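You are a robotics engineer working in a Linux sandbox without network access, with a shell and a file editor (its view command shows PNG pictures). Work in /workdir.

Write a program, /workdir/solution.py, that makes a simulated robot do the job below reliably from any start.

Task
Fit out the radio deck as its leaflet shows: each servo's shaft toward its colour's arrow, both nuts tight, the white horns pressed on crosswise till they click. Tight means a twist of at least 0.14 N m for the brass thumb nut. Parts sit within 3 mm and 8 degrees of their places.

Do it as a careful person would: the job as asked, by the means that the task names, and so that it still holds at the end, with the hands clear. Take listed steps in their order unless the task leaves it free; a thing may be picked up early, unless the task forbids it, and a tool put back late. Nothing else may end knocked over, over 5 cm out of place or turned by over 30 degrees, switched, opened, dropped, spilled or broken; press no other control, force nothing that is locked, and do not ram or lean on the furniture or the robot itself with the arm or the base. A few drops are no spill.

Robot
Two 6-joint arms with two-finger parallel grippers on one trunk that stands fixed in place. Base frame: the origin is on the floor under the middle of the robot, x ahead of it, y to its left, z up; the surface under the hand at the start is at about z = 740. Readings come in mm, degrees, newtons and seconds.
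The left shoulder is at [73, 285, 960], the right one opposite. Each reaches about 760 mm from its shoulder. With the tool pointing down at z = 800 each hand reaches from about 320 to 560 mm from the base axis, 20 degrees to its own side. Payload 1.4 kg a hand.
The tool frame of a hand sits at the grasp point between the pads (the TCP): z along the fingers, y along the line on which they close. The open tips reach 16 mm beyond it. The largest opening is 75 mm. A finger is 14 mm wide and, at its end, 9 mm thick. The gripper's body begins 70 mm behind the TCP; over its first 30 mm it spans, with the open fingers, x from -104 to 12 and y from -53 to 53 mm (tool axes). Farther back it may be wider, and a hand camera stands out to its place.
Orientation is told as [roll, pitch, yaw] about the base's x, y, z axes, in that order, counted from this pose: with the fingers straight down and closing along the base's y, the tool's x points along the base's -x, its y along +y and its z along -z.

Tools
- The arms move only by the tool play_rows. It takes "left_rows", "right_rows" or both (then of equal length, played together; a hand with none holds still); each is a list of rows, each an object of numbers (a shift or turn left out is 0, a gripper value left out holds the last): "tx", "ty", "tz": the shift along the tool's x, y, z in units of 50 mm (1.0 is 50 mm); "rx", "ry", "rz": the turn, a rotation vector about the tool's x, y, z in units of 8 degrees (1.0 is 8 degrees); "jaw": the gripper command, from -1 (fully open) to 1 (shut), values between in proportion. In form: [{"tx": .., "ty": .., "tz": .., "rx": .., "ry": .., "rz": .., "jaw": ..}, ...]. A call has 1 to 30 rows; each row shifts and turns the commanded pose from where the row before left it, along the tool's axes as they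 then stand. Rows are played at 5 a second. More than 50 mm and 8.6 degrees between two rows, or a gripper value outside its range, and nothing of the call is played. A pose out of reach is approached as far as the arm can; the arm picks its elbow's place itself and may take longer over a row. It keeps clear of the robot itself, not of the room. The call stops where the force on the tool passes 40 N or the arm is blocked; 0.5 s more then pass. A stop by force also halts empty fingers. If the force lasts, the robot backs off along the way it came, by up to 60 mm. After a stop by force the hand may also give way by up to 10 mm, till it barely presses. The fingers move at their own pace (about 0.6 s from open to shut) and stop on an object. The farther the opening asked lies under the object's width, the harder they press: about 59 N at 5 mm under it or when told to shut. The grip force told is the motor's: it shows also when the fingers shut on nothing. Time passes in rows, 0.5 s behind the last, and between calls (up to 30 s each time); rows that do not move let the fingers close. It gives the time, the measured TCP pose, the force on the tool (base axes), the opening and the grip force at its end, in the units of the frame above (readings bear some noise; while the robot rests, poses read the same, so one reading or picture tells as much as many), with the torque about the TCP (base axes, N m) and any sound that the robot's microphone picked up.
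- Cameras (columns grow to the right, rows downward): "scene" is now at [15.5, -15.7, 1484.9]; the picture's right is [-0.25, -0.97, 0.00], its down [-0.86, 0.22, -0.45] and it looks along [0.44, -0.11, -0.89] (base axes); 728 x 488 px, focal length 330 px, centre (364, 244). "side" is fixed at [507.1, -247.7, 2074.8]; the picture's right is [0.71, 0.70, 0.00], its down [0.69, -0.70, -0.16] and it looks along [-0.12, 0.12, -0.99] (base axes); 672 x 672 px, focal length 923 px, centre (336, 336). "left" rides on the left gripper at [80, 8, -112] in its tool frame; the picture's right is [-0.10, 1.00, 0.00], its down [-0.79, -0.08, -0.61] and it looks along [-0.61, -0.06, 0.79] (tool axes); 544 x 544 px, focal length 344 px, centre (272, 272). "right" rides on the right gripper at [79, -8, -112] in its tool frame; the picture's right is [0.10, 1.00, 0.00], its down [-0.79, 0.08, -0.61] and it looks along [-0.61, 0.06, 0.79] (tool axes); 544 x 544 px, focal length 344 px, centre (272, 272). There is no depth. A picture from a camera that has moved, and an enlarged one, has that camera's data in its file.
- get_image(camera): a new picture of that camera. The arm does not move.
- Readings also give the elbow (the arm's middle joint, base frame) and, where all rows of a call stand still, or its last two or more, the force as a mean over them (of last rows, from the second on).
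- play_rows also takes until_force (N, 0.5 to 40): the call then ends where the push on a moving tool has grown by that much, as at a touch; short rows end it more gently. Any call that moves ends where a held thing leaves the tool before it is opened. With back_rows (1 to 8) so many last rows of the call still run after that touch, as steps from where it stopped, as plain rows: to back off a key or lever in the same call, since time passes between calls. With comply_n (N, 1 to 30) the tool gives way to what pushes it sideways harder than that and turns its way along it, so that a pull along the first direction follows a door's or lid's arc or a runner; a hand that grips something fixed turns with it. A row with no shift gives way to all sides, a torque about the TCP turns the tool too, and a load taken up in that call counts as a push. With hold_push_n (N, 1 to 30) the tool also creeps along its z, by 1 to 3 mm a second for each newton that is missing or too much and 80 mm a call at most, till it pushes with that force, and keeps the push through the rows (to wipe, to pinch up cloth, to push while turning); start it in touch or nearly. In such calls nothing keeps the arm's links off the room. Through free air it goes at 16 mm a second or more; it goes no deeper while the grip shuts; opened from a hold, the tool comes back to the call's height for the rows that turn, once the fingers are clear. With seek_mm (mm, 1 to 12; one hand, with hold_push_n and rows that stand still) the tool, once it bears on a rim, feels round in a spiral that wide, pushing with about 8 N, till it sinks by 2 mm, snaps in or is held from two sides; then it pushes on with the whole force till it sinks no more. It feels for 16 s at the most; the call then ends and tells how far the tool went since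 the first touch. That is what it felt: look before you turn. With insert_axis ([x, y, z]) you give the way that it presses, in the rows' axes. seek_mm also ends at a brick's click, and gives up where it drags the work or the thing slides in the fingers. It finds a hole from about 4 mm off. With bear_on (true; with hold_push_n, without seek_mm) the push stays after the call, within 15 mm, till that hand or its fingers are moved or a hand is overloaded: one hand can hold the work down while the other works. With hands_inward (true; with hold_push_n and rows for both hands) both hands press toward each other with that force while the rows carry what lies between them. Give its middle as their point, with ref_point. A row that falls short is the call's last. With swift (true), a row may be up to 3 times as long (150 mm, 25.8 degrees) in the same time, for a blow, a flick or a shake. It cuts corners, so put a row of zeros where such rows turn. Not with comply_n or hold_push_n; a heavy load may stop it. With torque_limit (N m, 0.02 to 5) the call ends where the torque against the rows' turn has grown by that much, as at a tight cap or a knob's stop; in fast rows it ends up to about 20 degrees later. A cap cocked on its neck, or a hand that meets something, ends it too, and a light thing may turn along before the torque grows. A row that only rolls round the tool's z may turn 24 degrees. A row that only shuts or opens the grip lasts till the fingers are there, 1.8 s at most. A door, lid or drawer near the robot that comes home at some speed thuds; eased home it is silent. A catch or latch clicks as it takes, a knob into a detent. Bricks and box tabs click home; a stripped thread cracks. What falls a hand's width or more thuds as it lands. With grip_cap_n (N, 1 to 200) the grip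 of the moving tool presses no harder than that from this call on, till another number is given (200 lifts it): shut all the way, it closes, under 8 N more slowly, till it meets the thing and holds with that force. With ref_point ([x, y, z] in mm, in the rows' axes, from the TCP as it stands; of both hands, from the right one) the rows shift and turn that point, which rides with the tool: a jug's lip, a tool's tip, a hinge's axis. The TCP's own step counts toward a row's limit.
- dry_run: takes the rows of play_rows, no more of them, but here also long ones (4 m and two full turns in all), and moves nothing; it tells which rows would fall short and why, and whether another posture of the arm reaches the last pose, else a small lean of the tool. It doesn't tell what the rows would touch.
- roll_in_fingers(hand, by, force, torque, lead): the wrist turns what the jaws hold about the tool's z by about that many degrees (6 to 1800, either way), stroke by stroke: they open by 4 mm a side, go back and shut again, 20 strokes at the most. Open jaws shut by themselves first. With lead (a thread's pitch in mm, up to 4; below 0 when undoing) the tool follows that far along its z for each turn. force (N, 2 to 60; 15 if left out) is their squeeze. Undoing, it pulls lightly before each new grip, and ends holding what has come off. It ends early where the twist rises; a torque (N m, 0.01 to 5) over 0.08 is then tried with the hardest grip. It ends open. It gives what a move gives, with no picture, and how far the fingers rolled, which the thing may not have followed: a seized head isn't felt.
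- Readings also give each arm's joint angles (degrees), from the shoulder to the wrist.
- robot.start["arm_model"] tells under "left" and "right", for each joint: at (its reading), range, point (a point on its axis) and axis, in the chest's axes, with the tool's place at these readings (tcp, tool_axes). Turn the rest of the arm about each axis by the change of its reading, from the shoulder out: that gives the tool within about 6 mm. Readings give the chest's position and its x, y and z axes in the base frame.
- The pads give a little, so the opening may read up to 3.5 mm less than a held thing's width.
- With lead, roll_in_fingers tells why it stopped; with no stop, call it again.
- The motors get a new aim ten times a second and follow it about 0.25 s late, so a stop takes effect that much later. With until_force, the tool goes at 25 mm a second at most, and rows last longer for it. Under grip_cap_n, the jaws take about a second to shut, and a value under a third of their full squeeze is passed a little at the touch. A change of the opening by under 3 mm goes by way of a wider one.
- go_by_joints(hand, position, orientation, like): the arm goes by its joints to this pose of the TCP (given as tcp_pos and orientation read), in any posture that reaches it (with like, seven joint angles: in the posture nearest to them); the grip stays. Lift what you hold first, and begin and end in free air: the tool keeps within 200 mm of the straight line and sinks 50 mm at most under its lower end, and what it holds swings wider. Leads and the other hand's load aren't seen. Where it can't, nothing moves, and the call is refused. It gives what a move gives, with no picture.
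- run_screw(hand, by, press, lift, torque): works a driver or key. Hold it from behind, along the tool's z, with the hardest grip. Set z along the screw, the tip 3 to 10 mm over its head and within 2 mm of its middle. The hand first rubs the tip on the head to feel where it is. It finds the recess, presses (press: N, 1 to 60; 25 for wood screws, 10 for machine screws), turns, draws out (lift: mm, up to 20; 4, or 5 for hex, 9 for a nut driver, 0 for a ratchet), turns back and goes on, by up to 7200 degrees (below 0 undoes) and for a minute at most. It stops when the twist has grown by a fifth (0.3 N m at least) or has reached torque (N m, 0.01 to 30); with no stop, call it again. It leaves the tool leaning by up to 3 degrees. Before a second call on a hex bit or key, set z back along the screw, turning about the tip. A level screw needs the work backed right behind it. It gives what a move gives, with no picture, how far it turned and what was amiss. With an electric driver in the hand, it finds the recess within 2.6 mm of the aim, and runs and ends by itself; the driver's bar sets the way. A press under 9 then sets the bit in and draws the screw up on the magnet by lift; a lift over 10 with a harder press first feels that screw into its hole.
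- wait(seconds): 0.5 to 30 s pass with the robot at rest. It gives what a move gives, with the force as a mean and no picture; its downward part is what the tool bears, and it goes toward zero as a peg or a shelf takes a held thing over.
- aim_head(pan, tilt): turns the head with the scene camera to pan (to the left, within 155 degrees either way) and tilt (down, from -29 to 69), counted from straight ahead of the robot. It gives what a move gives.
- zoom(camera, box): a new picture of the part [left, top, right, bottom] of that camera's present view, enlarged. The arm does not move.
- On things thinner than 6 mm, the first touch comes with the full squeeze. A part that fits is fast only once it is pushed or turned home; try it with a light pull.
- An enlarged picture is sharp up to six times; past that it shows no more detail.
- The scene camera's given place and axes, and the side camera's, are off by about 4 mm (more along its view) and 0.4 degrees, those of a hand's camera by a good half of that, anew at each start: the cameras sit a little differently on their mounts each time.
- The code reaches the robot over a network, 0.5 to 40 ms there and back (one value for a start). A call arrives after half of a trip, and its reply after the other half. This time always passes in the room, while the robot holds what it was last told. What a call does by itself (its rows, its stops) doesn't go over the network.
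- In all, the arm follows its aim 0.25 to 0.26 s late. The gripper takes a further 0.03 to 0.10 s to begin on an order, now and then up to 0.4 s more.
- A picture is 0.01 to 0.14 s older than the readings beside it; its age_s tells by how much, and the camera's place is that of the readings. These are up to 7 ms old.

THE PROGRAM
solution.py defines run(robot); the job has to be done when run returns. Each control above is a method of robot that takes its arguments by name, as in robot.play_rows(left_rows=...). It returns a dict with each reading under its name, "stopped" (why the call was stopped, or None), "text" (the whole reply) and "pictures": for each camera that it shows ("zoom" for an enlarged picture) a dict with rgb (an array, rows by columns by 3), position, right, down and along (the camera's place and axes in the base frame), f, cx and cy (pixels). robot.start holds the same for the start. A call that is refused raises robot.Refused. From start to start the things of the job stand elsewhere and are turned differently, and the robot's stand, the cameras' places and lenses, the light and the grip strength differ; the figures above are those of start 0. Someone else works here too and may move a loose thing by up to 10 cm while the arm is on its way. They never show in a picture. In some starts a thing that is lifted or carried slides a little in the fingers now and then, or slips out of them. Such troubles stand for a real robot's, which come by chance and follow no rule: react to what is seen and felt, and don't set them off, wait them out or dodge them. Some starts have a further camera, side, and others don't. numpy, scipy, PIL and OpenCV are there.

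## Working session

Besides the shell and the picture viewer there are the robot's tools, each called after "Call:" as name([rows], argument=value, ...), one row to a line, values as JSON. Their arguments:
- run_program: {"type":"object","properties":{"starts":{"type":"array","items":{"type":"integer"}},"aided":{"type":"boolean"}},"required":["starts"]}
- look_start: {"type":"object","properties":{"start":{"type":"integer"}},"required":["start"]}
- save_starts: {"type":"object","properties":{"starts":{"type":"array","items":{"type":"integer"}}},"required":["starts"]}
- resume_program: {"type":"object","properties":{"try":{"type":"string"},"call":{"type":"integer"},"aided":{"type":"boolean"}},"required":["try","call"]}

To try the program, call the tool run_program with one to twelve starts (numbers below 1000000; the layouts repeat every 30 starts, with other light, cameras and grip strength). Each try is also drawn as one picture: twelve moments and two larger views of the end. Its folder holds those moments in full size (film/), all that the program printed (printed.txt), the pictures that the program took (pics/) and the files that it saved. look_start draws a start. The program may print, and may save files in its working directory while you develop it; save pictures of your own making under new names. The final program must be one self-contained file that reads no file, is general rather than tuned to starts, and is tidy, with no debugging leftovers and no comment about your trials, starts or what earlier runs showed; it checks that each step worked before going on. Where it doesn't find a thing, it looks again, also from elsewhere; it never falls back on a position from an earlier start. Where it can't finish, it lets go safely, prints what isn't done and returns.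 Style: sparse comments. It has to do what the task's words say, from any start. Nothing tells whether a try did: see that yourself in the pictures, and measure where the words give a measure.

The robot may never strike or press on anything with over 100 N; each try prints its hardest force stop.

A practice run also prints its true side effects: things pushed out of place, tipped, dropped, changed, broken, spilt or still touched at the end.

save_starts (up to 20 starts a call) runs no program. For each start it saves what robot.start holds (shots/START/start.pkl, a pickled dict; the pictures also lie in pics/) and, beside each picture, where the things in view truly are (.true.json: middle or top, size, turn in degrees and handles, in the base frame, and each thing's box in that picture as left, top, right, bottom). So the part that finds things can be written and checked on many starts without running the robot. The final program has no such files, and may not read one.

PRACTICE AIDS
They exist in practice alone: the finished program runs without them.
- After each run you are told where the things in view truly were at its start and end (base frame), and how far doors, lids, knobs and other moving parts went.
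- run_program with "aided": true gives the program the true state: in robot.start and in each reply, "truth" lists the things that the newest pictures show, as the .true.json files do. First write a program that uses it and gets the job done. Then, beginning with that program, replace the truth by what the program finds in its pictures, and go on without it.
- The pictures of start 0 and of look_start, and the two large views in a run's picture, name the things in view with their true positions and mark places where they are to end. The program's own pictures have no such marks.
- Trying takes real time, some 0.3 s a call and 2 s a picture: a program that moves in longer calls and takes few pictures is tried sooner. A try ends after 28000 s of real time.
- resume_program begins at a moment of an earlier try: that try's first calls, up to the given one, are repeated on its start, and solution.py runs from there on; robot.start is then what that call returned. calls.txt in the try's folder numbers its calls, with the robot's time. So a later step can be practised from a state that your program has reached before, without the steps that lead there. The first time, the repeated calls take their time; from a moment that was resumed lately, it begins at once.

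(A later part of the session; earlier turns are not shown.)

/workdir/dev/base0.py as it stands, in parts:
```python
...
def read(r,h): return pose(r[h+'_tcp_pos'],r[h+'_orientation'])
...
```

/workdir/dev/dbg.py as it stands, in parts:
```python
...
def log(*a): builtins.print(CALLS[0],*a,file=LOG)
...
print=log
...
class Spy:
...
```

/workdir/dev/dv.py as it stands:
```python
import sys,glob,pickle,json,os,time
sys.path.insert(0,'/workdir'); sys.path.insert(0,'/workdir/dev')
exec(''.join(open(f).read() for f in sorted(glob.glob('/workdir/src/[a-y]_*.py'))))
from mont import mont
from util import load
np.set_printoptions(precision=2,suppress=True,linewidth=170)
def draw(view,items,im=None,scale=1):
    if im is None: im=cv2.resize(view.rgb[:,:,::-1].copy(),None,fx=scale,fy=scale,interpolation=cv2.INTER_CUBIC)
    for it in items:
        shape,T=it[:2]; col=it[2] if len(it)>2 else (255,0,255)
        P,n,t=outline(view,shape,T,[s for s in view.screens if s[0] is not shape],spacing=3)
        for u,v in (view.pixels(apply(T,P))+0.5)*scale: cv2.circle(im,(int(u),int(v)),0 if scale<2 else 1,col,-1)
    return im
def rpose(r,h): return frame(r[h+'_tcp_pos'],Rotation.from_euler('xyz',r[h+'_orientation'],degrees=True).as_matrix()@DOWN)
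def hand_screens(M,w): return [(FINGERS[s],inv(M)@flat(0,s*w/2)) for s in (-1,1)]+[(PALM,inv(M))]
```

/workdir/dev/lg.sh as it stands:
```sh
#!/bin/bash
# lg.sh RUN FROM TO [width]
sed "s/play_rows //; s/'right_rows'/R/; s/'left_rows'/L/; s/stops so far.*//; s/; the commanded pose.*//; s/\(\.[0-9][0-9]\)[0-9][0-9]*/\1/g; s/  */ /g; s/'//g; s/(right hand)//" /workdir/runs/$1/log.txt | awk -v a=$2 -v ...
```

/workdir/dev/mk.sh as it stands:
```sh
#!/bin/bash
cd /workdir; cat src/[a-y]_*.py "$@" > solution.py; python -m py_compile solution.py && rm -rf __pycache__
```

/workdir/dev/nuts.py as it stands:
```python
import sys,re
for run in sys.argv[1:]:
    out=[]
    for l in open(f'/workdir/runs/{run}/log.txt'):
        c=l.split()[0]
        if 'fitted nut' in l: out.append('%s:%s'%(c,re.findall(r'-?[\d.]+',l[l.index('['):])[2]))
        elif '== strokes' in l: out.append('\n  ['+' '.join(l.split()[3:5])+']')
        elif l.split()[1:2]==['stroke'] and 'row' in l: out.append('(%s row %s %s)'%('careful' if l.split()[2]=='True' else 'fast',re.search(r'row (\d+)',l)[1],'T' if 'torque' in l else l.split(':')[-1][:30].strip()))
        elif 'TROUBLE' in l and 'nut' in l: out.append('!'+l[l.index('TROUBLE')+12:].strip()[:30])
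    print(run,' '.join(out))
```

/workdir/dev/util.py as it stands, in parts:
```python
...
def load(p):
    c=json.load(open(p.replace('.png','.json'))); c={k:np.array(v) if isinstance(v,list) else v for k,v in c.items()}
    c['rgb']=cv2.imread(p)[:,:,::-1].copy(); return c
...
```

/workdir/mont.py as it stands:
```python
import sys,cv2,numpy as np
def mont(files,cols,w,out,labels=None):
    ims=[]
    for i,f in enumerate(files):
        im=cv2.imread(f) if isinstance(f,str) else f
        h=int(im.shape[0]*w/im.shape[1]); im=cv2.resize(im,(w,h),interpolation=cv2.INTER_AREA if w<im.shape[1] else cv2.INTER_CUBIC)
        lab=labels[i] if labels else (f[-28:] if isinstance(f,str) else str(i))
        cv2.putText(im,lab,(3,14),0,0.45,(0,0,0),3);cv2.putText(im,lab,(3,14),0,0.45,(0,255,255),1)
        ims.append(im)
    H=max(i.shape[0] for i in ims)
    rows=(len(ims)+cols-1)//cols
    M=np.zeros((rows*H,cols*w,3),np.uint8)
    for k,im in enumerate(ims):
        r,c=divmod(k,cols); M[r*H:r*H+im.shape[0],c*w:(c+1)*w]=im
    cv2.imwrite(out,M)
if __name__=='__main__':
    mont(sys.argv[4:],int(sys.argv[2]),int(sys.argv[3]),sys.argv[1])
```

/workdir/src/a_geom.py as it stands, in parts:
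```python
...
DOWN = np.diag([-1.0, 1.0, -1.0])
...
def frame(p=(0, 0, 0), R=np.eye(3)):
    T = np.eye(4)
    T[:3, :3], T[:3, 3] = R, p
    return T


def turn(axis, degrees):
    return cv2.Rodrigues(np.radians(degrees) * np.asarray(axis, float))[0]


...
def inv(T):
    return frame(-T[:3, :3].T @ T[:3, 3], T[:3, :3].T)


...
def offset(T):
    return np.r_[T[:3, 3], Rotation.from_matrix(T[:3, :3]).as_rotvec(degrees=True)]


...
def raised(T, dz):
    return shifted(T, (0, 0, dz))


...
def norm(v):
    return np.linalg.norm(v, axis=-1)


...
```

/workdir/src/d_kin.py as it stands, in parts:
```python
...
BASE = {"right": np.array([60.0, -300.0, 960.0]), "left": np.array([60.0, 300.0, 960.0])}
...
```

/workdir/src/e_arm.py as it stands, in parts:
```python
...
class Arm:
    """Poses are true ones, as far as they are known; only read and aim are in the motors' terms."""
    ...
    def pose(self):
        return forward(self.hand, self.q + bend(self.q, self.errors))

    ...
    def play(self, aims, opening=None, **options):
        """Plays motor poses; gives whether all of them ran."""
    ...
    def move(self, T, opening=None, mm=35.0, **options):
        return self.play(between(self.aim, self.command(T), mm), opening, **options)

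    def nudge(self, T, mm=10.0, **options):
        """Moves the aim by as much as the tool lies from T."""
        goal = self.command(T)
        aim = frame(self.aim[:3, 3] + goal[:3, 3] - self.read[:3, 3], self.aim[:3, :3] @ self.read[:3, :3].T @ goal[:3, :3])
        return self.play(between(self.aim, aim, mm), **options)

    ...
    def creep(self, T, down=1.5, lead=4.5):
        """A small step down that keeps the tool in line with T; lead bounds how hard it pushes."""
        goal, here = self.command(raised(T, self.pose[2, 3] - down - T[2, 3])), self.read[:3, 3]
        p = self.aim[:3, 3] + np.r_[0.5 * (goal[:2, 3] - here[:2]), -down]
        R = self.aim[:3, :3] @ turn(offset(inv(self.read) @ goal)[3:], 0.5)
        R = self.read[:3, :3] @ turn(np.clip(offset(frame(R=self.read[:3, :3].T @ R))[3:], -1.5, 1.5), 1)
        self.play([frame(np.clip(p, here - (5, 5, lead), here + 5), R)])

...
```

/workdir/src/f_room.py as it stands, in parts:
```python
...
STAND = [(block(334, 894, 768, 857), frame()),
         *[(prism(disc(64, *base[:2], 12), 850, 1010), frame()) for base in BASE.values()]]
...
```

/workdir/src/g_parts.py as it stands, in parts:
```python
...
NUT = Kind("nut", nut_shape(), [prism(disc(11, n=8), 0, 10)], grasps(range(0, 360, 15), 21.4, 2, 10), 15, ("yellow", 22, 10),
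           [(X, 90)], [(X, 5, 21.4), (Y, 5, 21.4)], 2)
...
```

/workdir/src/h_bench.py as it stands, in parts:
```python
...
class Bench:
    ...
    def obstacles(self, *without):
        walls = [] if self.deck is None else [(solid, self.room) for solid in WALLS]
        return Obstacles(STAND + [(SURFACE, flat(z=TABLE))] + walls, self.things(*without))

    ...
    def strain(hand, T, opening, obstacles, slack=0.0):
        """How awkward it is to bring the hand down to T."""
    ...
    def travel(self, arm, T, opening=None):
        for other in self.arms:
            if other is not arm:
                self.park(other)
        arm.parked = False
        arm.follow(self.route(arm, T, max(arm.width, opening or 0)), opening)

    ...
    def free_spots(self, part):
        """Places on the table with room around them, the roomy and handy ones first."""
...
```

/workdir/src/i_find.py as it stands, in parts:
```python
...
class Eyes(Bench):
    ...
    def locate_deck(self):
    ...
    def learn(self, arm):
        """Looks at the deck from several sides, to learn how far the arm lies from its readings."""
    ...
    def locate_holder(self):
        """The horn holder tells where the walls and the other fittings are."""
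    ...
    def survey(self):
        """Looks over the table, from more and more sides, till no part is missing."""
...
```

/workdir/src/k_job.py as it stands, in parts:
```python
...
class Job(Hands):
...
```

View /workdir/tmp/m.png

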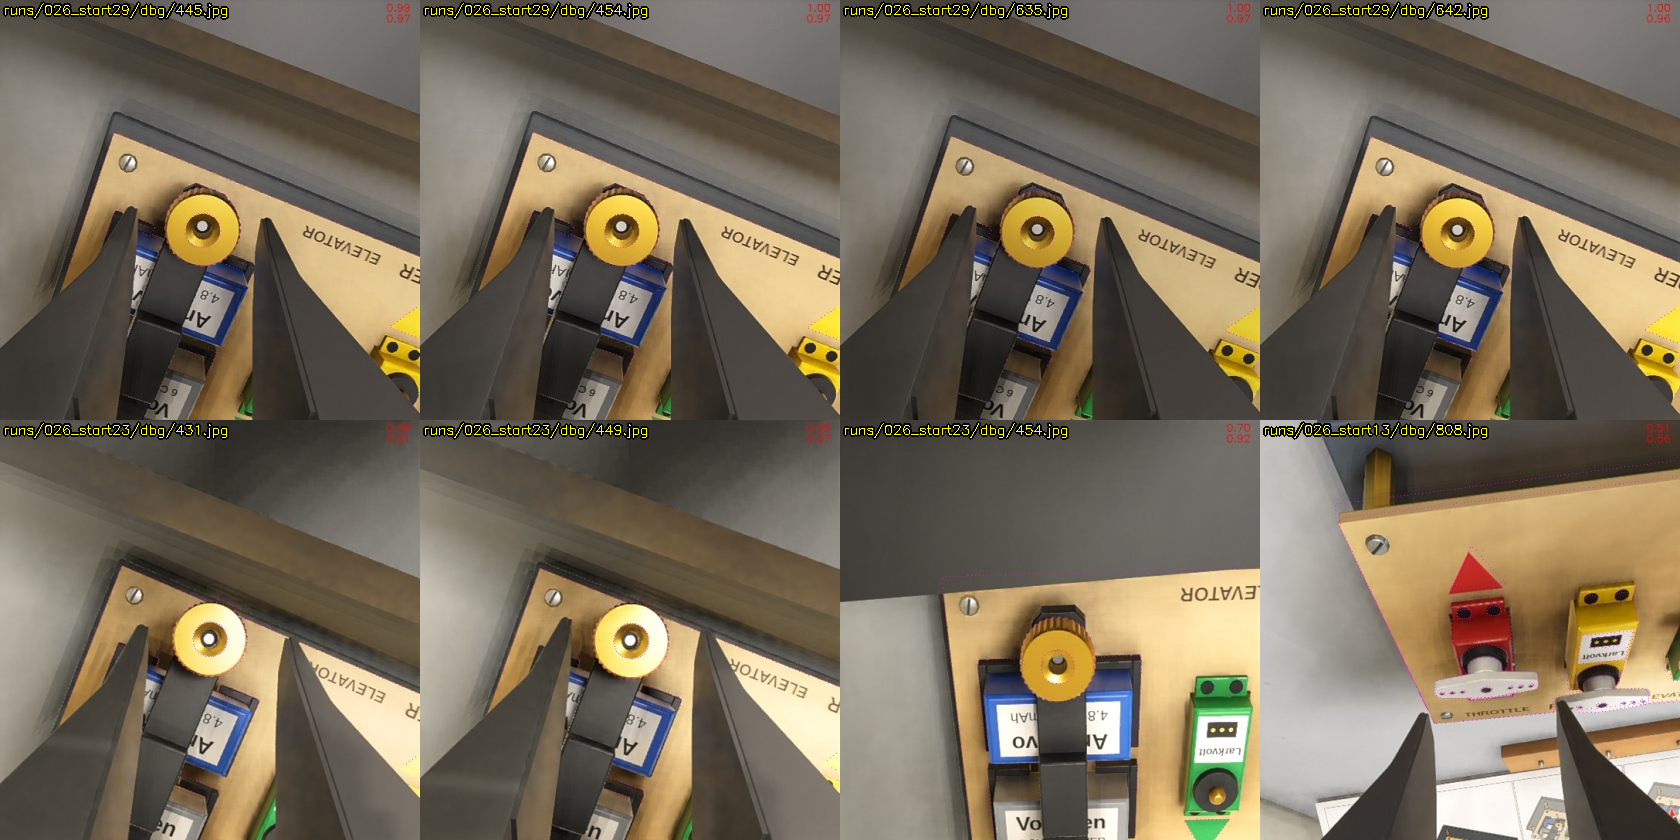

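```bash
cd /workdir && dev/lg.sh 026_start17 655 700 200 | head -50; dev/lg.sh 026_start23 392 404;  dev/lg.sh 026_start3 190 201 400 | grep -v sight; dev/lg.sh 026_start17 0 800 | grep "==" | cut -c1-140
```

```text
656 sight deck 0.94 [-0.3 -0.5 0.1 0. -0.3 0.1]
656 sight nut 0.96 [-0.2 -0.2 -0.2 -1.2 0.8 0. ]
656 fitted nut by the battery 0.96 [-0.2 -0.2 -0.9 -1.2 0.8 0. ]
661 {R: 1, grip_cap_n: 200} [427.9, -389.7, 833.2] [-2.8, 0.0, 97.3] F [-1.3, -0.6, 1.3] T [0.12, 0.1, 0.09] w 19.9 52.7
662 {R: 30, torque_limit: 0.25} [428.2, -389.8, 833.4] [-2.6, 0.1, 97.2] F [0.4, -0.4, 0.3] T [-0.03, -0.17, 0.09] w 19.9 53.7 stopped in row 3 : the torque grew by the amount asked
662 stroke True True stopped in row 3 : the torque grew by the amount asked
666 == plan horn 4.44 (right, 36, 20, np.float64(50.0)) [ 602.9 -226.9 740. -0. 0. -86.7]
669 sight horn 0.99 [ 0.2 1.1 0.5 -0.7 0.5 0.2]
671 sight horn 0.99 [ 0. -0.5 -0.2 -1. 0.4 -0.2]
675 TROUBLE the fingers do not get down beside the horn
677 == plan horn 4.56 (right, 36, 15, np.float64(50.0)) [ 578.5 -300.4 740. -0. 0. -55. ]
681 sight horn 0.92 [ 0.9 1.2 0.1 -0.5 0.2 -0.5]
683 sight horn 0.98 [-0.3 -0.7 -0.6 -0.7 0.3 0.1]
685 TROUBLE the fingers do not get down beside the horn
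687 == plan horn 7.37 (right, 36, 15, np.float64(50.0)) [ 579.3 -300.6 740. -0. 0. -55.4]
687 == by relay 4.37
687 == relay horn right 12.2 -5 False [ 579.3 -300.6 740. -0. 0. -55.4] [ 418.3 -143. 740. 0. 0. 180. ]
691 sight horn 1.00 [-0.5 0.8 2.1 -0.3 -0.9 -0. ]
693 sight horn 1.00 [-0.5 0. 1.3 -0.4 -1. -0. ]
695 TROUBLE the fingers do not get down beside the horn
697 == plan horn 6.86 (right, 36, 15, np.float64(50.0)) [ 579.4 -299.3 740. -0. -0. -55.5]
697 == by relay 5.95
392 == plan nut 4.18 (right, 21.4, -20, np.float64(35.4)) [ 244.9 -408.8 740. -0. 0. -8.6]
395 sight nut 0.97 [-0.7 0.8 -0.3 -0.4 -0.6 8. ]
397 sight nut 0.97 [ 0.4 1.1 0.3 -0.4 -0.1 7.8]
402 TROUBLE the fingers do not get down beside the nut
404 == plan nut 5.18 (right, 21.4, -20, np.float64(35.4)) [ 244.8 -406.8 740. -0. -0. 7.1]
404 == by relay 4.50
190 enter [ 0.2 0.6 7.7 -0.2 -0. -0.2] [-0.4 -0.2 -0.6]
191 enter [ 0.2 1.3 6.1 -0.1 0.1 -0.2] [-1.4 -0.1 -1.1]
192 enter [ 0.4 0. 3.5 0.1 0.1 -0.2] [-0.7 0.3 -0.1]
193 enter [ 0.2 0.9 2.3 0.5 0.1 -0.2] [-1.4 0.3 -1.5]
199 fitted receiver 0.98 [ 0.3 -0.1 0.1 0.3 0.1 -0.1]
199 == plan battery inf [] [ 189.7 -375.6 740. 0. 0. 62.8]
199 == by relay 17.40
199 == relay battery right 24 0 False [ 189.7 -375.6 740. 0. 0. 62.8] [404.6 -31. 740. 0. 0. 0. ]
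200 {R: 17} [202.6, -368.9, 857.2] [25.6, 0.8, 64.3] F [1.0, -1.0, -0.2] T [0.01, 0.02, -0.04] w 33.6 0.1 right hand out of reach, approached as far as the arm can: row 14 (row 14: the arm would meet the robots body; short by 12.0 mm and 0.0 degrees)
200 TROUBLE the right arm was stopped on its way
71 == plan green servo 0.03 (right, 20, 0, np.float64(34.0)) [ 356.7 -397.5 740. 0. -0. -174.3]
98 == plan yellow servo inf [] [ 679.6 -97. 740. 0. 0. -121.6]
98 == by relay 14.44
98 == relay yellow servo right 20 20 False [ 679.6 -97. 740. 0. 0. -121.6] [383.5 -57.8 740. 0. 0. 30. ]
107 == plan yellow servo inf [] [ 679.2 -97. 740. 0. 0. -121.8]
107 == by relay 16.19
107 == relay yellow servo right 20 40 False [ 679.2 -97. 740. 0. 0. -121.8] [383.5 -57.8 740. 0. 0. 30. ]
135 == plan yellow servo 0.00 (right, 20, 0, np.float64(34.0)) [383.7 -56.8 740. 0. 0. 29.8]
166 == plan red servo 13.32 (right, 40, 35, np.float64(54.0)) [ 636.1 -496.5 740. 0. 0. 144.9]
166 == by relay 8.45
166 == relay red servo right 20 0 False [ 636.1 -496.5 740. 0. 0. 144.9] [383.5 -57.8 740. 0. 0. 0. ]
194 == plan red servo 0.05 (right, 20, 0, np.float64(34.0)) [384.5 -59.5 740. 0. 0. -0.2]
224 == plan receiver 1.29 (right, 48, 10, np.float64(62.0)) [ 513.4 -492.7 740. -0. -0. -53.5]
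252 == plan battery 0.59 (right, 48, 0, np.float64(62.0)) [ 409.9 -493.1 740. 0. -0. -85.4]
278 == plan strap 2.59 (right, 28, 0, np.float64(42.0)) [468.1 -70.6 740. 0. -0. -21.5]
317 == plan nut 2.87 (right, 21.4, 20, np.float64(35.4)) [ 587.2 -407.1 740. -0. 0. -8.5]
350 == strokes right 30 169.99
425 == plan nut 6.67 (right, 21.4, 40, np.float64(35.4)) [ 659.8 -417.2 740. 0. 0. 9.4]
425 == by relay 6.66
467 == strokes right 31 179.99
597 == strokes right 30 169.99
653 == strokes right 31 179.99
666 == plan horn 4.44 (right, 36, 20, np.float64(50.0)) [ 602.9 -226.9 740. -0. 0. -86.7]
677 == plan horn 4.56 (right, 36, 15, np.float64(50.0)) [ 578.5 -300.4 740. -0. 0. -55. ]
687 == plan horn 7.37 (right, 36, 15, np.float64(50.0)) [ 579.3 -300.6 740. -0. 0. -55.4]
687 == by relay 4.37
687 == relay horn right 12.2 -5 False [ 579.3 -300.6 740. -0. 0. -55.4] [ 418.3 -143. 740. 0. 0. 180. ]
697 == plan horn 6.86 (right, 36, 15, np.float64(50.0)) [ 579.4 -299.3 740. -0. -0. -55.5]
697 == by relay 5.95
707 == plan horn 7.60 (right, 36, 20, np.float64(50.0)) [ 603.4 -227.1 740. -0. 0. -86.7]
707 == by relay 6.38
716 == plan horn 8.91 (right, 12.2, 20, np.float64(26.2)) [ 579.6 -301.2 740. -0. 0. -55.4]
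716 == by relay 6.38
716 == relay horn right 12.2 20 True [ 579.6 -301.2 740. -0. 0. -55.4] [ 418.3 -143. 740. 0. 0. 0. ]
725 == plan horn 10.68 (right, 36, 20, np.float64(50.0)) [ 603.6 -226.4 740. -0. 0. -86.5]
725 == by relay 7.91
725 == relay horn right 12.2 15 False [ 577.5 -301.3 740. 0. 0. -55.9] [ 418.3 -143. 740. 0. 0. 0. ]
734 == plan horn 10.68 (right, 36, 20, np.float64(50.0)) [ 603.6 -226.4 740. -0. 0. -86.5]
734 == by relay 8.41
734 == relay horn right 12.2 -5 False [ 578.7 -302.3 740. -0. 0. -55.8] [ 418.3 -143. 740. 0. 0. 180. ]
744 == plan horn 10.68 (right, 36, 20, np.float64(50.0)) [ 603.6 -226.4 740. -0. 0. -86.5]
744 == by relay 8.59
744 == relay horn right 12.2 -10 False [ 603.6 -226.4 740. -0. 0. -86.5] [ 418.3 -143. 740. 0. 0. 180. ]
754 == plan horn 10.88 (right, 36, 20, np.float64(50.0)) [ 603.4 -226.7 740. 0. -0. -86.9]
754 == by relay 10.03
```

```bash
cd /workdir
grep -h "torque grew" runs/026_start17/log.txt | grep play_rows | head -1 | cut -c150-500
cat > dev/e13.py <<'E'
def run(robot):
    robot=Spy(robot); B=Job(robot); arm=B.arms[0]; D=[]
    _take=Arm.take
    def take(self,r):
        _take(self,r); self.reply=r
    Arm.take=take
    def rec(tag):
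        r=arm.reply; D.append((tag,arm.aim.copy(),arm.read.copy(),arm.pose,r['right_ft_force'],r['right_wrist_torque'],r['time_s']))
        log(tag,'%.1f'%r['time_s'],'aim-read',arm.aim[:3,3]-arm.read[:3,3],offset(inv(arm.read)@arm.aim)[3:],'z %.1f'%arm.pose[2,3],'F',r['right_ft_force'])
    def sync(T):
        o=Rotation.from_matrix(T[:3,:3]@DOWN).as_euler('xyz',degrees=True)
        r=robot.go_by_joints(hand='right',position=T[:3,3].tolist(),orientation=o.tolist(),like=list(arm.reply['right_joint angles'])+[0.0])
        arm.take(r); arm.aim=T; rec('sync')
        for _ in range(3): arm.play([arm.aim]); rec('still')
    B.locate_deck(); B.learn(arm); B.locate_holder(); B.survey()
    rec('before')
    try: sync(arm.aim)
    except robot.Refused as e:
        log('refused',e)
        def sync(T):
            o=Rotation.from_matrix(T[:3,:3]@DOWN).as_euler('xyz',degrees=True)
            r=robot.go_by_joints(hand='right',position=T[:3,3].tolist(),orientation=o.tolist())
            arm.take(r); arm.aim=T; rec('sync')
            for _ in range(3): arm.play([arm.aim]); rec('still')
        sync(arm.aim)
    arm.free_moves=1e9
    part=next(p for p in B.parts if p.kind is NUT); spots=B.free_spots(part); r=np.array([norm(s[:2]-BASE['right'][:2]) for s in spots]); ob=B.obstacles()
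    for want in (280,380,480,560,620):
        for i in np.argsort(abs(r-want))[:25]:
            T=next((T for lean in (0,15,30) if B.strain('right',T:=frame(spots[i]+(0,0,18),turn(Y,-lean)@DOWN),5,ob)<1),None)
            if T is not None: break
        if T is None: continue
        log('spot',r[i]); B.travel(arm,raised(T,30),2); rec('arrive'); arm.nudge(raised(T,18),6); rec('nudge'); arm.nudge(raised(T,7),6); rec('nudge')
        for k in range(16):
            arm.creep(T,1.5,30); rec('creep')
            if arm.lead>13: break
        arm.play([arm.aim]); rec('hold'); arm.play([arm.aim]*3); rec('hold')
        arm.move(raised(T,7),mm=5); rec('up')
        for k in range(16):
            arm.creep(T,1.5,30); rec('creep')
            if arm.lead>11: break
        arm.move(raised(T,40),mm=10); rec('up')
        if want==380:
            arm.play([arm.aim]); rec('still'); sync(arm.aim)
    pickle.dump(D,open('D.pkl','wb'))
E
dev/mk.sh dev/dbg.py dev/e13.py
```

```text
8 53.1 stopped in row 18 (right hand): the torque grew by the amount asked; the commanded pose is now the measured one
```

Call:
run_program(starts=[17,4,13])

```text
start 17: the program ran to its end; ended at 189 s after 152 calls; force stops 0; side effects: none; picture: runs/027_start17/film.png
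truly, at the start (base frame, mm): plywood deck middle [475.0, -320.0, 781.0], turned -90.0 degrees; red servo middle [648.0, -490.0, 763.0], turned 145.0 degrees; yellow servo middle [689.0, -97.0, 763.0], turned -122.0 degrees; green servo middle [370.0, -393.0, 763.0], turned -174.0 degrees; blue radio battery middle [423.0, -488.0, 752.0], turned 95.0 degrees; grey receiver middle [527.0, -487.0, 752.0], turned 127.0 degrees; black clamp strap middle [480.0, -69.0, 747.0], turned 159.0 degrees; white servo horn middle [614.0, -226.0, 745.0], turned -87.0 degrees; white servo horn middle [590.0, -298.0, 745.0], turned -56.0 degrees; white servo horn middle [532.0, -572.0, 745.0], turned -124.0 degrees; brass thumb nut middle [673.0, -414.0, 745.0], turned -103.0 degrees; brass thumb nut middle [600.0, -404.0, 745.0], turned 92.0 degrees; red nose cone middle [500.0, 90.0, 871.0], turned -90.0 degrees; broken black propeller middle [500.0, 100.0, 843.0], turned -90.0 degrees
truly, at the end (base frame, mm): plywood deck middle [475.0, -320.0, 781.0], turned -90.0 degrees; red servo middle [648.0, -490.0, 763.0], turned 145.0 degrees; yellow servo middle [689.0, -97.0, 763.0], turned -122.0 degrees; green servo middle [370.0, -393.0, 763.0], turned -174.0 degrees; blue radio battery middle [423.0, -488.0, 752.0], turned 95.0 degrees; grey receiver middle [527.0, -487.0, 752.0], turned 127.0 degrees; black clamp strap middle [480.0, -69.0, 747.0], turned 159.0 degrees; white servo horn middle [614.0, -226.0, 745.0], turned -87.0 degrees; white servo horn middle [590.0, -298.0, 745.0], turned -56.0 degrees; white servo horn middle [532.0, -572.0, 745.0], turned -124.0 degrees; brass thumb nut middle [673.0, -414.0, 745.0], turned -103.0 degrees; brass thumb nut middle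 [600.0, -404.0, 745.0], turned 92.0 degrees; broken black propeller middle [500.0, 100.0, 843.0], turned -90.0 degrees; red nose cone middle [500.0, 90.0, 871.0], turned -90.0 degrees; orange propeller middle [665.0, 80.0, 771.0], turned -90.0 degrees; propeller holder middle [665.0, 80.0, 759.0], turned -90.0 degrees

start 4: the program ran to its end; ended at 199 s after 161 calls; force stops 0; side effects: none; picture: runs/027_start4/film.png
truly, at the start (base frame, mm): plywood deck middle [375.0, -179.0, 781.0], turned 88.0 degrees; red servo middle [583.0, 38.0, 763.0], turned 18.0 degrees; yellow servo middle [377.0, 30.0, 763.0], turned -171.0 degrees; green servo middle [507.0, -187.0, 763.0], turned 31.0 degrees; blue radio battery middle [440.0, -368.0, 752.0], turned 25.0 degrees; grey receiver middle [566.0, -410.0, 752.0], turned 23.0 degrees; black clamp strap middle [555.0, -264.0, 747.0], turned -68.0 degrees; white servo horn middle [498.0, 67.0, 745.0], turned -154.0 degrees; white servo horn middle [556.0, -268.0, 759.0], turned 125.0 degrees; white servo horn middle [578.0, -343.0, 745.0], turned -113.0 degrees; brass thumb nut middle [515.0, -353.0, 745.0], turned -136.0 degrees; brass thumb nut middle [350.0, -346.0, 745.0], turned 71.0 degrees; red nose cone middle [400.0, 240.0, 871.0], turned -90.0 degrees; broken black propeller middle [400.0, 250.0, 843.0], turned -90.0 degrees; horn holder middle [590.0, -100.0, 748.0], turned -90.0 degrees; orange propeller middle [565.0, 230.0, 771.0], turned -90.0 degrees
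truly, at the end (base frame, mm): plywood deck middle [375.0, -179.0, 781.0], turned 88.0 degrees; red servo middle [583.0, 38.0, 763.0], turned 18.0 degrees; yellow servo middle [377.0, 30.0, 763.0], turned -171.0 degrees; green servo middle [507.0, -187.0, 763.0], turned 31.0 degrees; blue radio battery middle [440.0, -368.0, 752.0], turned 25.0 degrees; grey receiver middle [566.0, -410.0, 752.0], turned 23.0 degrees; black clamp strap middle [555.0, -264.0, 747.0], turned -68.0 degrees; white servo horn middle [498.0, 67.0, 745.0], turned -154.0 degrees; white servo horn middle [556.0, -268.0, 759.0], turned 125.0 degrees; white servo horn middle [578.0, -343.0, 745.0], turned -113.0 degrees; brass thumb nut middle [515.0, -353.0, 745.0], turned -136.0 degrees; brass thumb nut middle [350.0, -346.0, 745.0], turned 71.0 degrees; broken black propeller middle [400.0, 250.0, 843.0], turned -90.0 degrees; red nose cone middle [400.0, 240.0, 871.0], turned -90.0 degrees; orange propeller middle [565.0, 230.0, 771.0], turned -90.0 degrees; propeller holder middle [565.0, 230.0, 759.0], turned -90.0 degrees

start 13: the program ran to its end; ended at 182 s after 172 calls; force stops 0; side effects: none; picture: runs/027_start13/film.png
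truly, at the start (base frame, mm): plywood deck middle [442.0, -78.0, 781.0], turned 81.0 degrees; red servo middle [440.0, -355.0, 763.0], turned -171.0 degrees; yellow servo middle [598.0, -248.0, 763.0], turned -71.0 degrees; green servo middle [525.0, -246.0, 763.0], turned -127.0 degrees; blue radio battery middle [407.0, -241.0, 752.0], turned 27.0 degrees; grey receiver middle [371.0, -313.0, 752.0], turned 131.0 degrees; black clamp strap middle [581.0, -390.0, 747.0], turned 98.0 degrees; white servo horn middle [627.0, -324.0, 745.0], turned -122.0 degrees; white servo horn middle [544.0, -333.0, 745.0], turned 73.0 degrees; white servo horn middle [517.0, 88.0, 745.0], turned -117.0 degrees; brass thumb nut middle [343.0, -416.0, 745.0], turned -21.0 degrees; brass thumb nut middle [330.0, -245.0, 745.0], turned 122.0 degrees; red nose cone middle [450.0, 240.0, 871.0], turned -90.0 degrees; broken black propeller middle [450.0, 250.0, 843.0], turned -90.0 degrees; horn holder middle [640.0, -100.0, 748.0], turned -90.0 degrees; orange propeller middle [615.0, 230.0, 771.0], turned -90.0 degrees
truly, at the end (base frame, mm): plywood deck middle [442.0, -78.0, 781.0], turned 81.0 degrees; red servo middle [440.0, -355.0, 763.0], turned -171.0 degrees; yellow servo middle [598.0, -248.0, 763.0], turned -71.0 degrees; green servo middle [525.0, -246.0, 763.0], turned -127.0 degrees; blue radio battery middle [407.0, -241.0, 752.0], turned 27.0 degrees; grey receiver middle [371.0, -313.0, 752.0], turned 131.0 degrees; black clamp strap middle [581.0, -390.0, 747.0], turned 98.0 degrees; white servo horn middle [627.0, -324.0, 745.0], turned -122.0 degrees; white servo horn middle [544.0, -333.0, 745.0], turned 73.0 degrees; white servo horn middle [517.0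, 88.0, 745.0], turned -117.0 degrees; brass thumb nut middle [343.0, -416.0, 745.0], turned -21.0 degrees; brass thumb nut middle [330.0, -245.0, 745.0], turned 122.0 degrees; broken black propeller middle [450.0, 250.0, 843.0], turned -90.0 degrees; red nose cone middle [450.0, 240.0, 871.0], turned -90.0 degrees; orange propeller middle [615.0, 230.0, 771.0], turned -90.0 degrees; propeller holder middle [615.0, 230.0, 759.0], turned -90.0 degrees
```

```bash
cd /workdir && for s in 17 4 13; do grep -h "before\|sync\|still\|refused\|go_by" runs/027_start$s/log.txt | sed 's/  */ /g' | cut -c1-260 | grep -v "^[0-9]* go_by" ; done | head -40; grep -h go_by runs/027_start17/log.txt | head -1 | cut -c300-800; cat > dev/t25.py <<'E'
from dv import *
for s in sys.argv[1:]:
    D=pickle.load(open(f'runs/{s}/D.pkl','rb')); line=''
    for tag,aim,read,pose,F,Tq,t in D:
        if tag=='arrive': print(line); line='%s r=%d '%(s[-2:],norm(pose[:2,3]-BASE['right'][:2]))
        if tag in('still','sync','before'): continue
        line+=('\n      up ' if tag=='up' else tag[0]*(tag!='creep'))+'%.1f|%.0f|%.0f '%(pose[2,3]-756,read[2,3]-aim[2,3],F[2])
    print(line)
E
python dev/t25.py 027_start{17,4,13}
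```

```text
71 before 114.2 aim-read [-0.6 0.1 -1. ] [-0.2 0.2 0.1] z 931.0 F [-2.1, 0.8, -0.6]
72 refused like must be a list of 7 entries
73 sync 121.3 aim-read [-0.7 0.2 -1.2] [-0.2 0.2 0.1] z 931.2 F [-0.5, 0.6, 0.6]
74 still 122.0 aim-read [-0.7 0.3 -1.2] [-0.2 0.2 0.1] z 931.2 F [-0.4, -0.6, -0.2]
75 still 122.8 aim-read [-0.7 0.3 -1.1] [-0.2 0.2 0.1] z 931.1 F [-0.1, 0.0, -0.4]
76 still 123.5 aim-read [-0.7 0.3 -1.1] [-0.2 0.2 0.1] z 931.1 F [0.7, 0.5, -0.8]
148 still 186.4 aim-read [0.9 0.8 4.5] [-0.3 -0.5 -0.1] z 793.7 F [0.8, 0.1, -0.7]
149 sync 187.1 aim-read [0.9 0.8 4.5] [-0.3 -0.5 -0.1] z 793.7 F [0.3, 0.6, -0.5]
150 still 187.8 aim-read [0.9 0.8 4.5] [-0.3 -0.5 -0.1] z 793.7 F [0.2, -0.1, -1.4]
151 still 188.5 aim-read [0.9 0.8 4.4] [-0.3 -0.5 -0.1] z 793.8 F [0.6, -0.2, 0.3]
152 still 189.2 aim-read [0.8 0.8 4.4] [-0.3 -0.5 -0.1] z 793.8 F [-0.1, -0.8, -0.5]
53 before 74.0 aim-read [ 0.7 -0.9 1.2] [ 0. -0.4 -0.2] z 916.8 F [1.1, 0.6, 0.0]
54 refused like must be a list of 7 entries
55 sync 105.0 aim-read [ 0.8 -0.4 1.4] [ 0. -0.3 -0.2] z 916.6 F [2.0, 1.7, -0.1]
56 still 105.7 aim-read [ 0.8 -0.4 1.5] [ 0. -0.3 -0.2] z 916.5 F [1.7, 0.5, 0.0]
57 still 106.4 aim-read [ 0.8 -0.4 1.5] [ 0. -0.3 -0.2] z 916.5 F [1.5, 1.1, 0.8]
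58 still 107.2 aim-read [ 0.8 -0.4 1.5] [ 0. -0.3 -0.2] z 916.5 F [0.6, 0.6, 0.4]
127 still 168.9 aim-read [1.9 2.5 3.2] [-0.2 -0.4 -0.1] z 794.7 F [0.4, 0.1, -1.5]
128 sync 169.7 aim-read [0.8 1.4 2.7] [-0.1 -0.2 -0. ] z 795.2 F [-0.4, -0.5, -1.1]
129 still 170.4 aim-read [0.8 1.4 2.6] [-0.1 -0.2 -0. ] z 795.3 F [0.1, -0.5, -0.2]
130 still 171.1 aim-read [0.7 1.4 2.6] [-0.1 -0.2 -0. ] z 795.3 F [-0.3, -0.8, 0.3]
131 still 171.8 aim-read [0.7 1.4 2.6] [-0.1 -0.2 -0. ] z 795.3 F [-0.6, -1.3, 0.3]
52 before 77.5 aim-read [ 0.6 2.1 -3.6] [ 0.1 0.6 -0.1] z 922.0 F [-2.5, -1.7, -0.3]
53 refused like must be a list of 7 entries
54 sync 78.8 aim-read [-0.4 1. -1.3] [ 0.2 -0. -0. ] z 919.7 F [-1.3, -1.0, -0.4]
55 still 79.5 aim-read [-0.4 1. -1.6] [ 0.2 0.1 -0. ] z 920.0 F [-0.5, -1.3, -1.7]
56 still 80.2 aim-read [-0.4 1. -1.6] [ 0.2 0.1 -0. ] z 920.0 F [-1.0, -1.0, -0.5]
57 still 80.9 aim-read [-0.4 0.9 -1.7] [ 0.2 0.1 -0. ] z 920.1 F [-0.4, 0.4, -0.2]
134 still 147.5 aim-read [2.9 0.2 3.2] [ 0. -0.4 0.1] z 794.9 F [-0.3, 0.0, -1.7]
135 sync 148.2 aim-read [ 0.9 -0.1 2.2] [ 0. -0.2 0.1] z 795.8 F [-1.2, -0.4, -0.6]
136 still 148.9 aim-read [ 0.8 -0.1 2.1] [ 0. -0.1 0.1] z 795.9 F [-0.9, -0.4, -0.3]
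137 still 149.7 aim-read [ 0.8 -0.1 2.1] [ 0. -0.1 0.1] z 795.9 F [-0.2, -0.6, -0.3]
138 still 150.4 aim-read [ 0.8 -0.1 2.1] [ 0. -0.1 0.1] z 795.9 F [-0.2, 0.4, -1.5]


17 r=329 a34.7|3|0 n19.3|2|1 n8.2|1|0 6.6|1|1 5.0|1|0 3.9|2|-1 2.7|2|-0 0.6|1|-0 0.4|2|1 -0.0|4|2 -0.0|5|3 -0.4|6|5 -0.4|8|5 -0.4|9|6 -0.7|10|7 -0.7|12|8 -0.8|13|8 h-0.8|13|8 h-0.8|13|9 
      up 5.2|-4|-2 5.1|-3|-1 4.6|-2|0 4.0|-0|-0 3.1|0|-1 1.4|-0|1 1.5|1|-0 0.2|2|2 0.3|3|2 0.1|5|2 -0.0|6|4 -0.1|7|5 -0.2|9|6 -0.5|10|6 -0.8|11|7 
      up 38.6|-4|-0 
17 r=381 a35.2|3|0 n20.1|3|1 n8.4|3|2 8.1|4|1 5.9|3|0 3.3|2|0 1.6|2|-1 1.0|3|2 0.6|4|1 0.3|5|3 0.5|7|3 0.4|8|4 0.1|9|6 0.1|11|4 0.0|12|6 -0.3|13|7 h-0.1|14|7 h-0.1|14|6 
      up 4.2|-5|-1 4.5|-3|-0 3.9|-2|0 3.8|-1|1 3.6|1|1 3.1|2|0 1.6|2|1 1.1|3|0 0.7|4|2 0.5|5|2 0.6|7|2 0.4|8|4 0.3|9|4 -0.1|10|7 -0.0|12|6 
      up 37.8|-4|-0 

t4 r=283 a33.5|1|-0 n21.1|3|-1 n6.9|1|2 5.3|0|1 4.3|1|0 2.5|1|-1 1.2|1|0 1.2|2|1 -0.1|2|1 -0.1|4|3 -0.3|5|5 -0.2|7|4 -0.2|8|6 -0.3|10|7 -0.5|11|9 -0.5|13|10 -0.4|14|12 h-0.5|14|13 h-0.5|14|12 
      up 6.2|-3|-1 6.1|-1|0 6.1|0|0 5.2|1|0 2.7|-0|1 1.3|-0|-1 0.3|0|0 0.1|2|2 0.2|3|-1 -0.1|4|4 -0.1|6|4 -0.2|7|6 -0.3|9|8 -0.5|10|8 -0.5|11|10 
      up 40.2|-2|-0 
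t4 r=382 a34.4|2|1 n20.5|3|1 n8.9|3|0 6.2|2|1 4.5|1|-2 3.1|1|-2 2.6|2|2 2.4|4|1 2.4|5|2 2.2|6|3 2.0|8|4 2.1|9|5 2.2|11|5 1.8|12|7 2.0|14|7 h2.0|14|7 h2.0|14|6 
      up 6.6|-2|0 6.5|-1|-1 6.2|0|-0 6.0|1|-1 5.6|3|-1 4.3|3|-1 3.0|3|0 2.4|4|2 2.2|5|2 2.2|7|4 2.0|8|4 2.2|10|4 2.1|11|4 
      up 38.7|-3|-2 
t4 r=477 a34.3|2|-0 n19.7|2|1 n11.3|4|1 6.2|1|1 5.6|2|0 5.4|3|1 5.3|4|2 5.5|6|2 5.2|7|2 5.6|9|3 5.0|10|4 4.8|11|5 4.9|13|5 4.8|14|5 h4.7|14|5 h4.7|14|5 
      up 6.0|-3|-0 5.5|-2|0 5.6|-0|0 6.3|2|1 6.2|3|-0 5.3|4|1 5.3|5|3 5.2|7|2 4.7|8|2 4.6|9|3 4.7|11|3 4.6|12|3 
      up 37.2|-5|-1 

13 r=280 a34.5|3|1 n19.4|2|1 n8.9|2|-0 7.2|2|1 6.2|2|-1 4.1|1|1 2.6|1|0 0.7|1|-1 -0.4|1|2 -0.4|3|3 -0.5|4|5 -0.5|6|3 -0.6|7|6 -0.7|9|7 -0.9|10|8 -0.9|11|10 -1.0|13|10 -1.3|14|12 h-1.3|14|12 h-1.3|14|12 
      up 6.9|-2|-0 6.6|-1|-2 6.2|0|0 6.0|1|1 4.5|2|1 2.2|1|1 1.3|1|0 -0.1|1|2 -0.4|3|3 -0.3|4|2 -0.8|5|5 -0.9|7|6 -0.9|8|6 -1.0|9|7 -1.2|11|9 -1.3|12|11 
      up 38.5|-4|-1 
13 r=381 a34.1|2|1 n20.6|3|1 n8.1|2|1 6.8|2|-0 4.8|1|1 4.2|2|-1 2.7|2|1 2.0|3|0 -0.5|2|-0 -1.4|3|2 -1.7|4|2 -1.8|5|2 -2.0|7|3 -2.1|8|3 -2.1|10|4 -2.3|11|4 -2.3|12|5 -2.2|14|7 h-2.2|14|6 h-2.2|14|7 
      up 5.8|-3|-1 7.6|0|-2 5.4|-1|-1 4.6|0|-0 3.8|1|0 3.6|2|0 2.7|3|0 0.8|2|-0 -1.7|1|1 -1.7|3|1 -1.5|4|1 -1.7|6|2 -1.9|7|4 -1.9|9|4 -2.1|10|5 -2.1|11|6 
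      up 39.0|-3|-0 
13 r=474 a37.3|5|0 n18.9|4|1 n6.9|2|-1 3.4|0|1 3.1|1|1 2.7|2|0 0.9|2|1 0.5|3|0 0.3|5|2 0.4|6|2 0.7|8|3 0.2|9|3 -0.0|10|2 -0.0|12|5 0.1|13|5 h0.2|13|4 h0.2|13|4 
      up 5.9|-3|-1 5.3|-2|-0 3.4|-3|-1 3.0|-1|-1 2.5|-0|-0 1.3|-0|1 1.3|1|-0 0.6|2|0 0.8|4|1 0.5|5|1 0.5|7|2 0.1|8|2 0.5|10|4 -0.1|10|5 0.1|12|4 
      up 37.0|-5|0 
```

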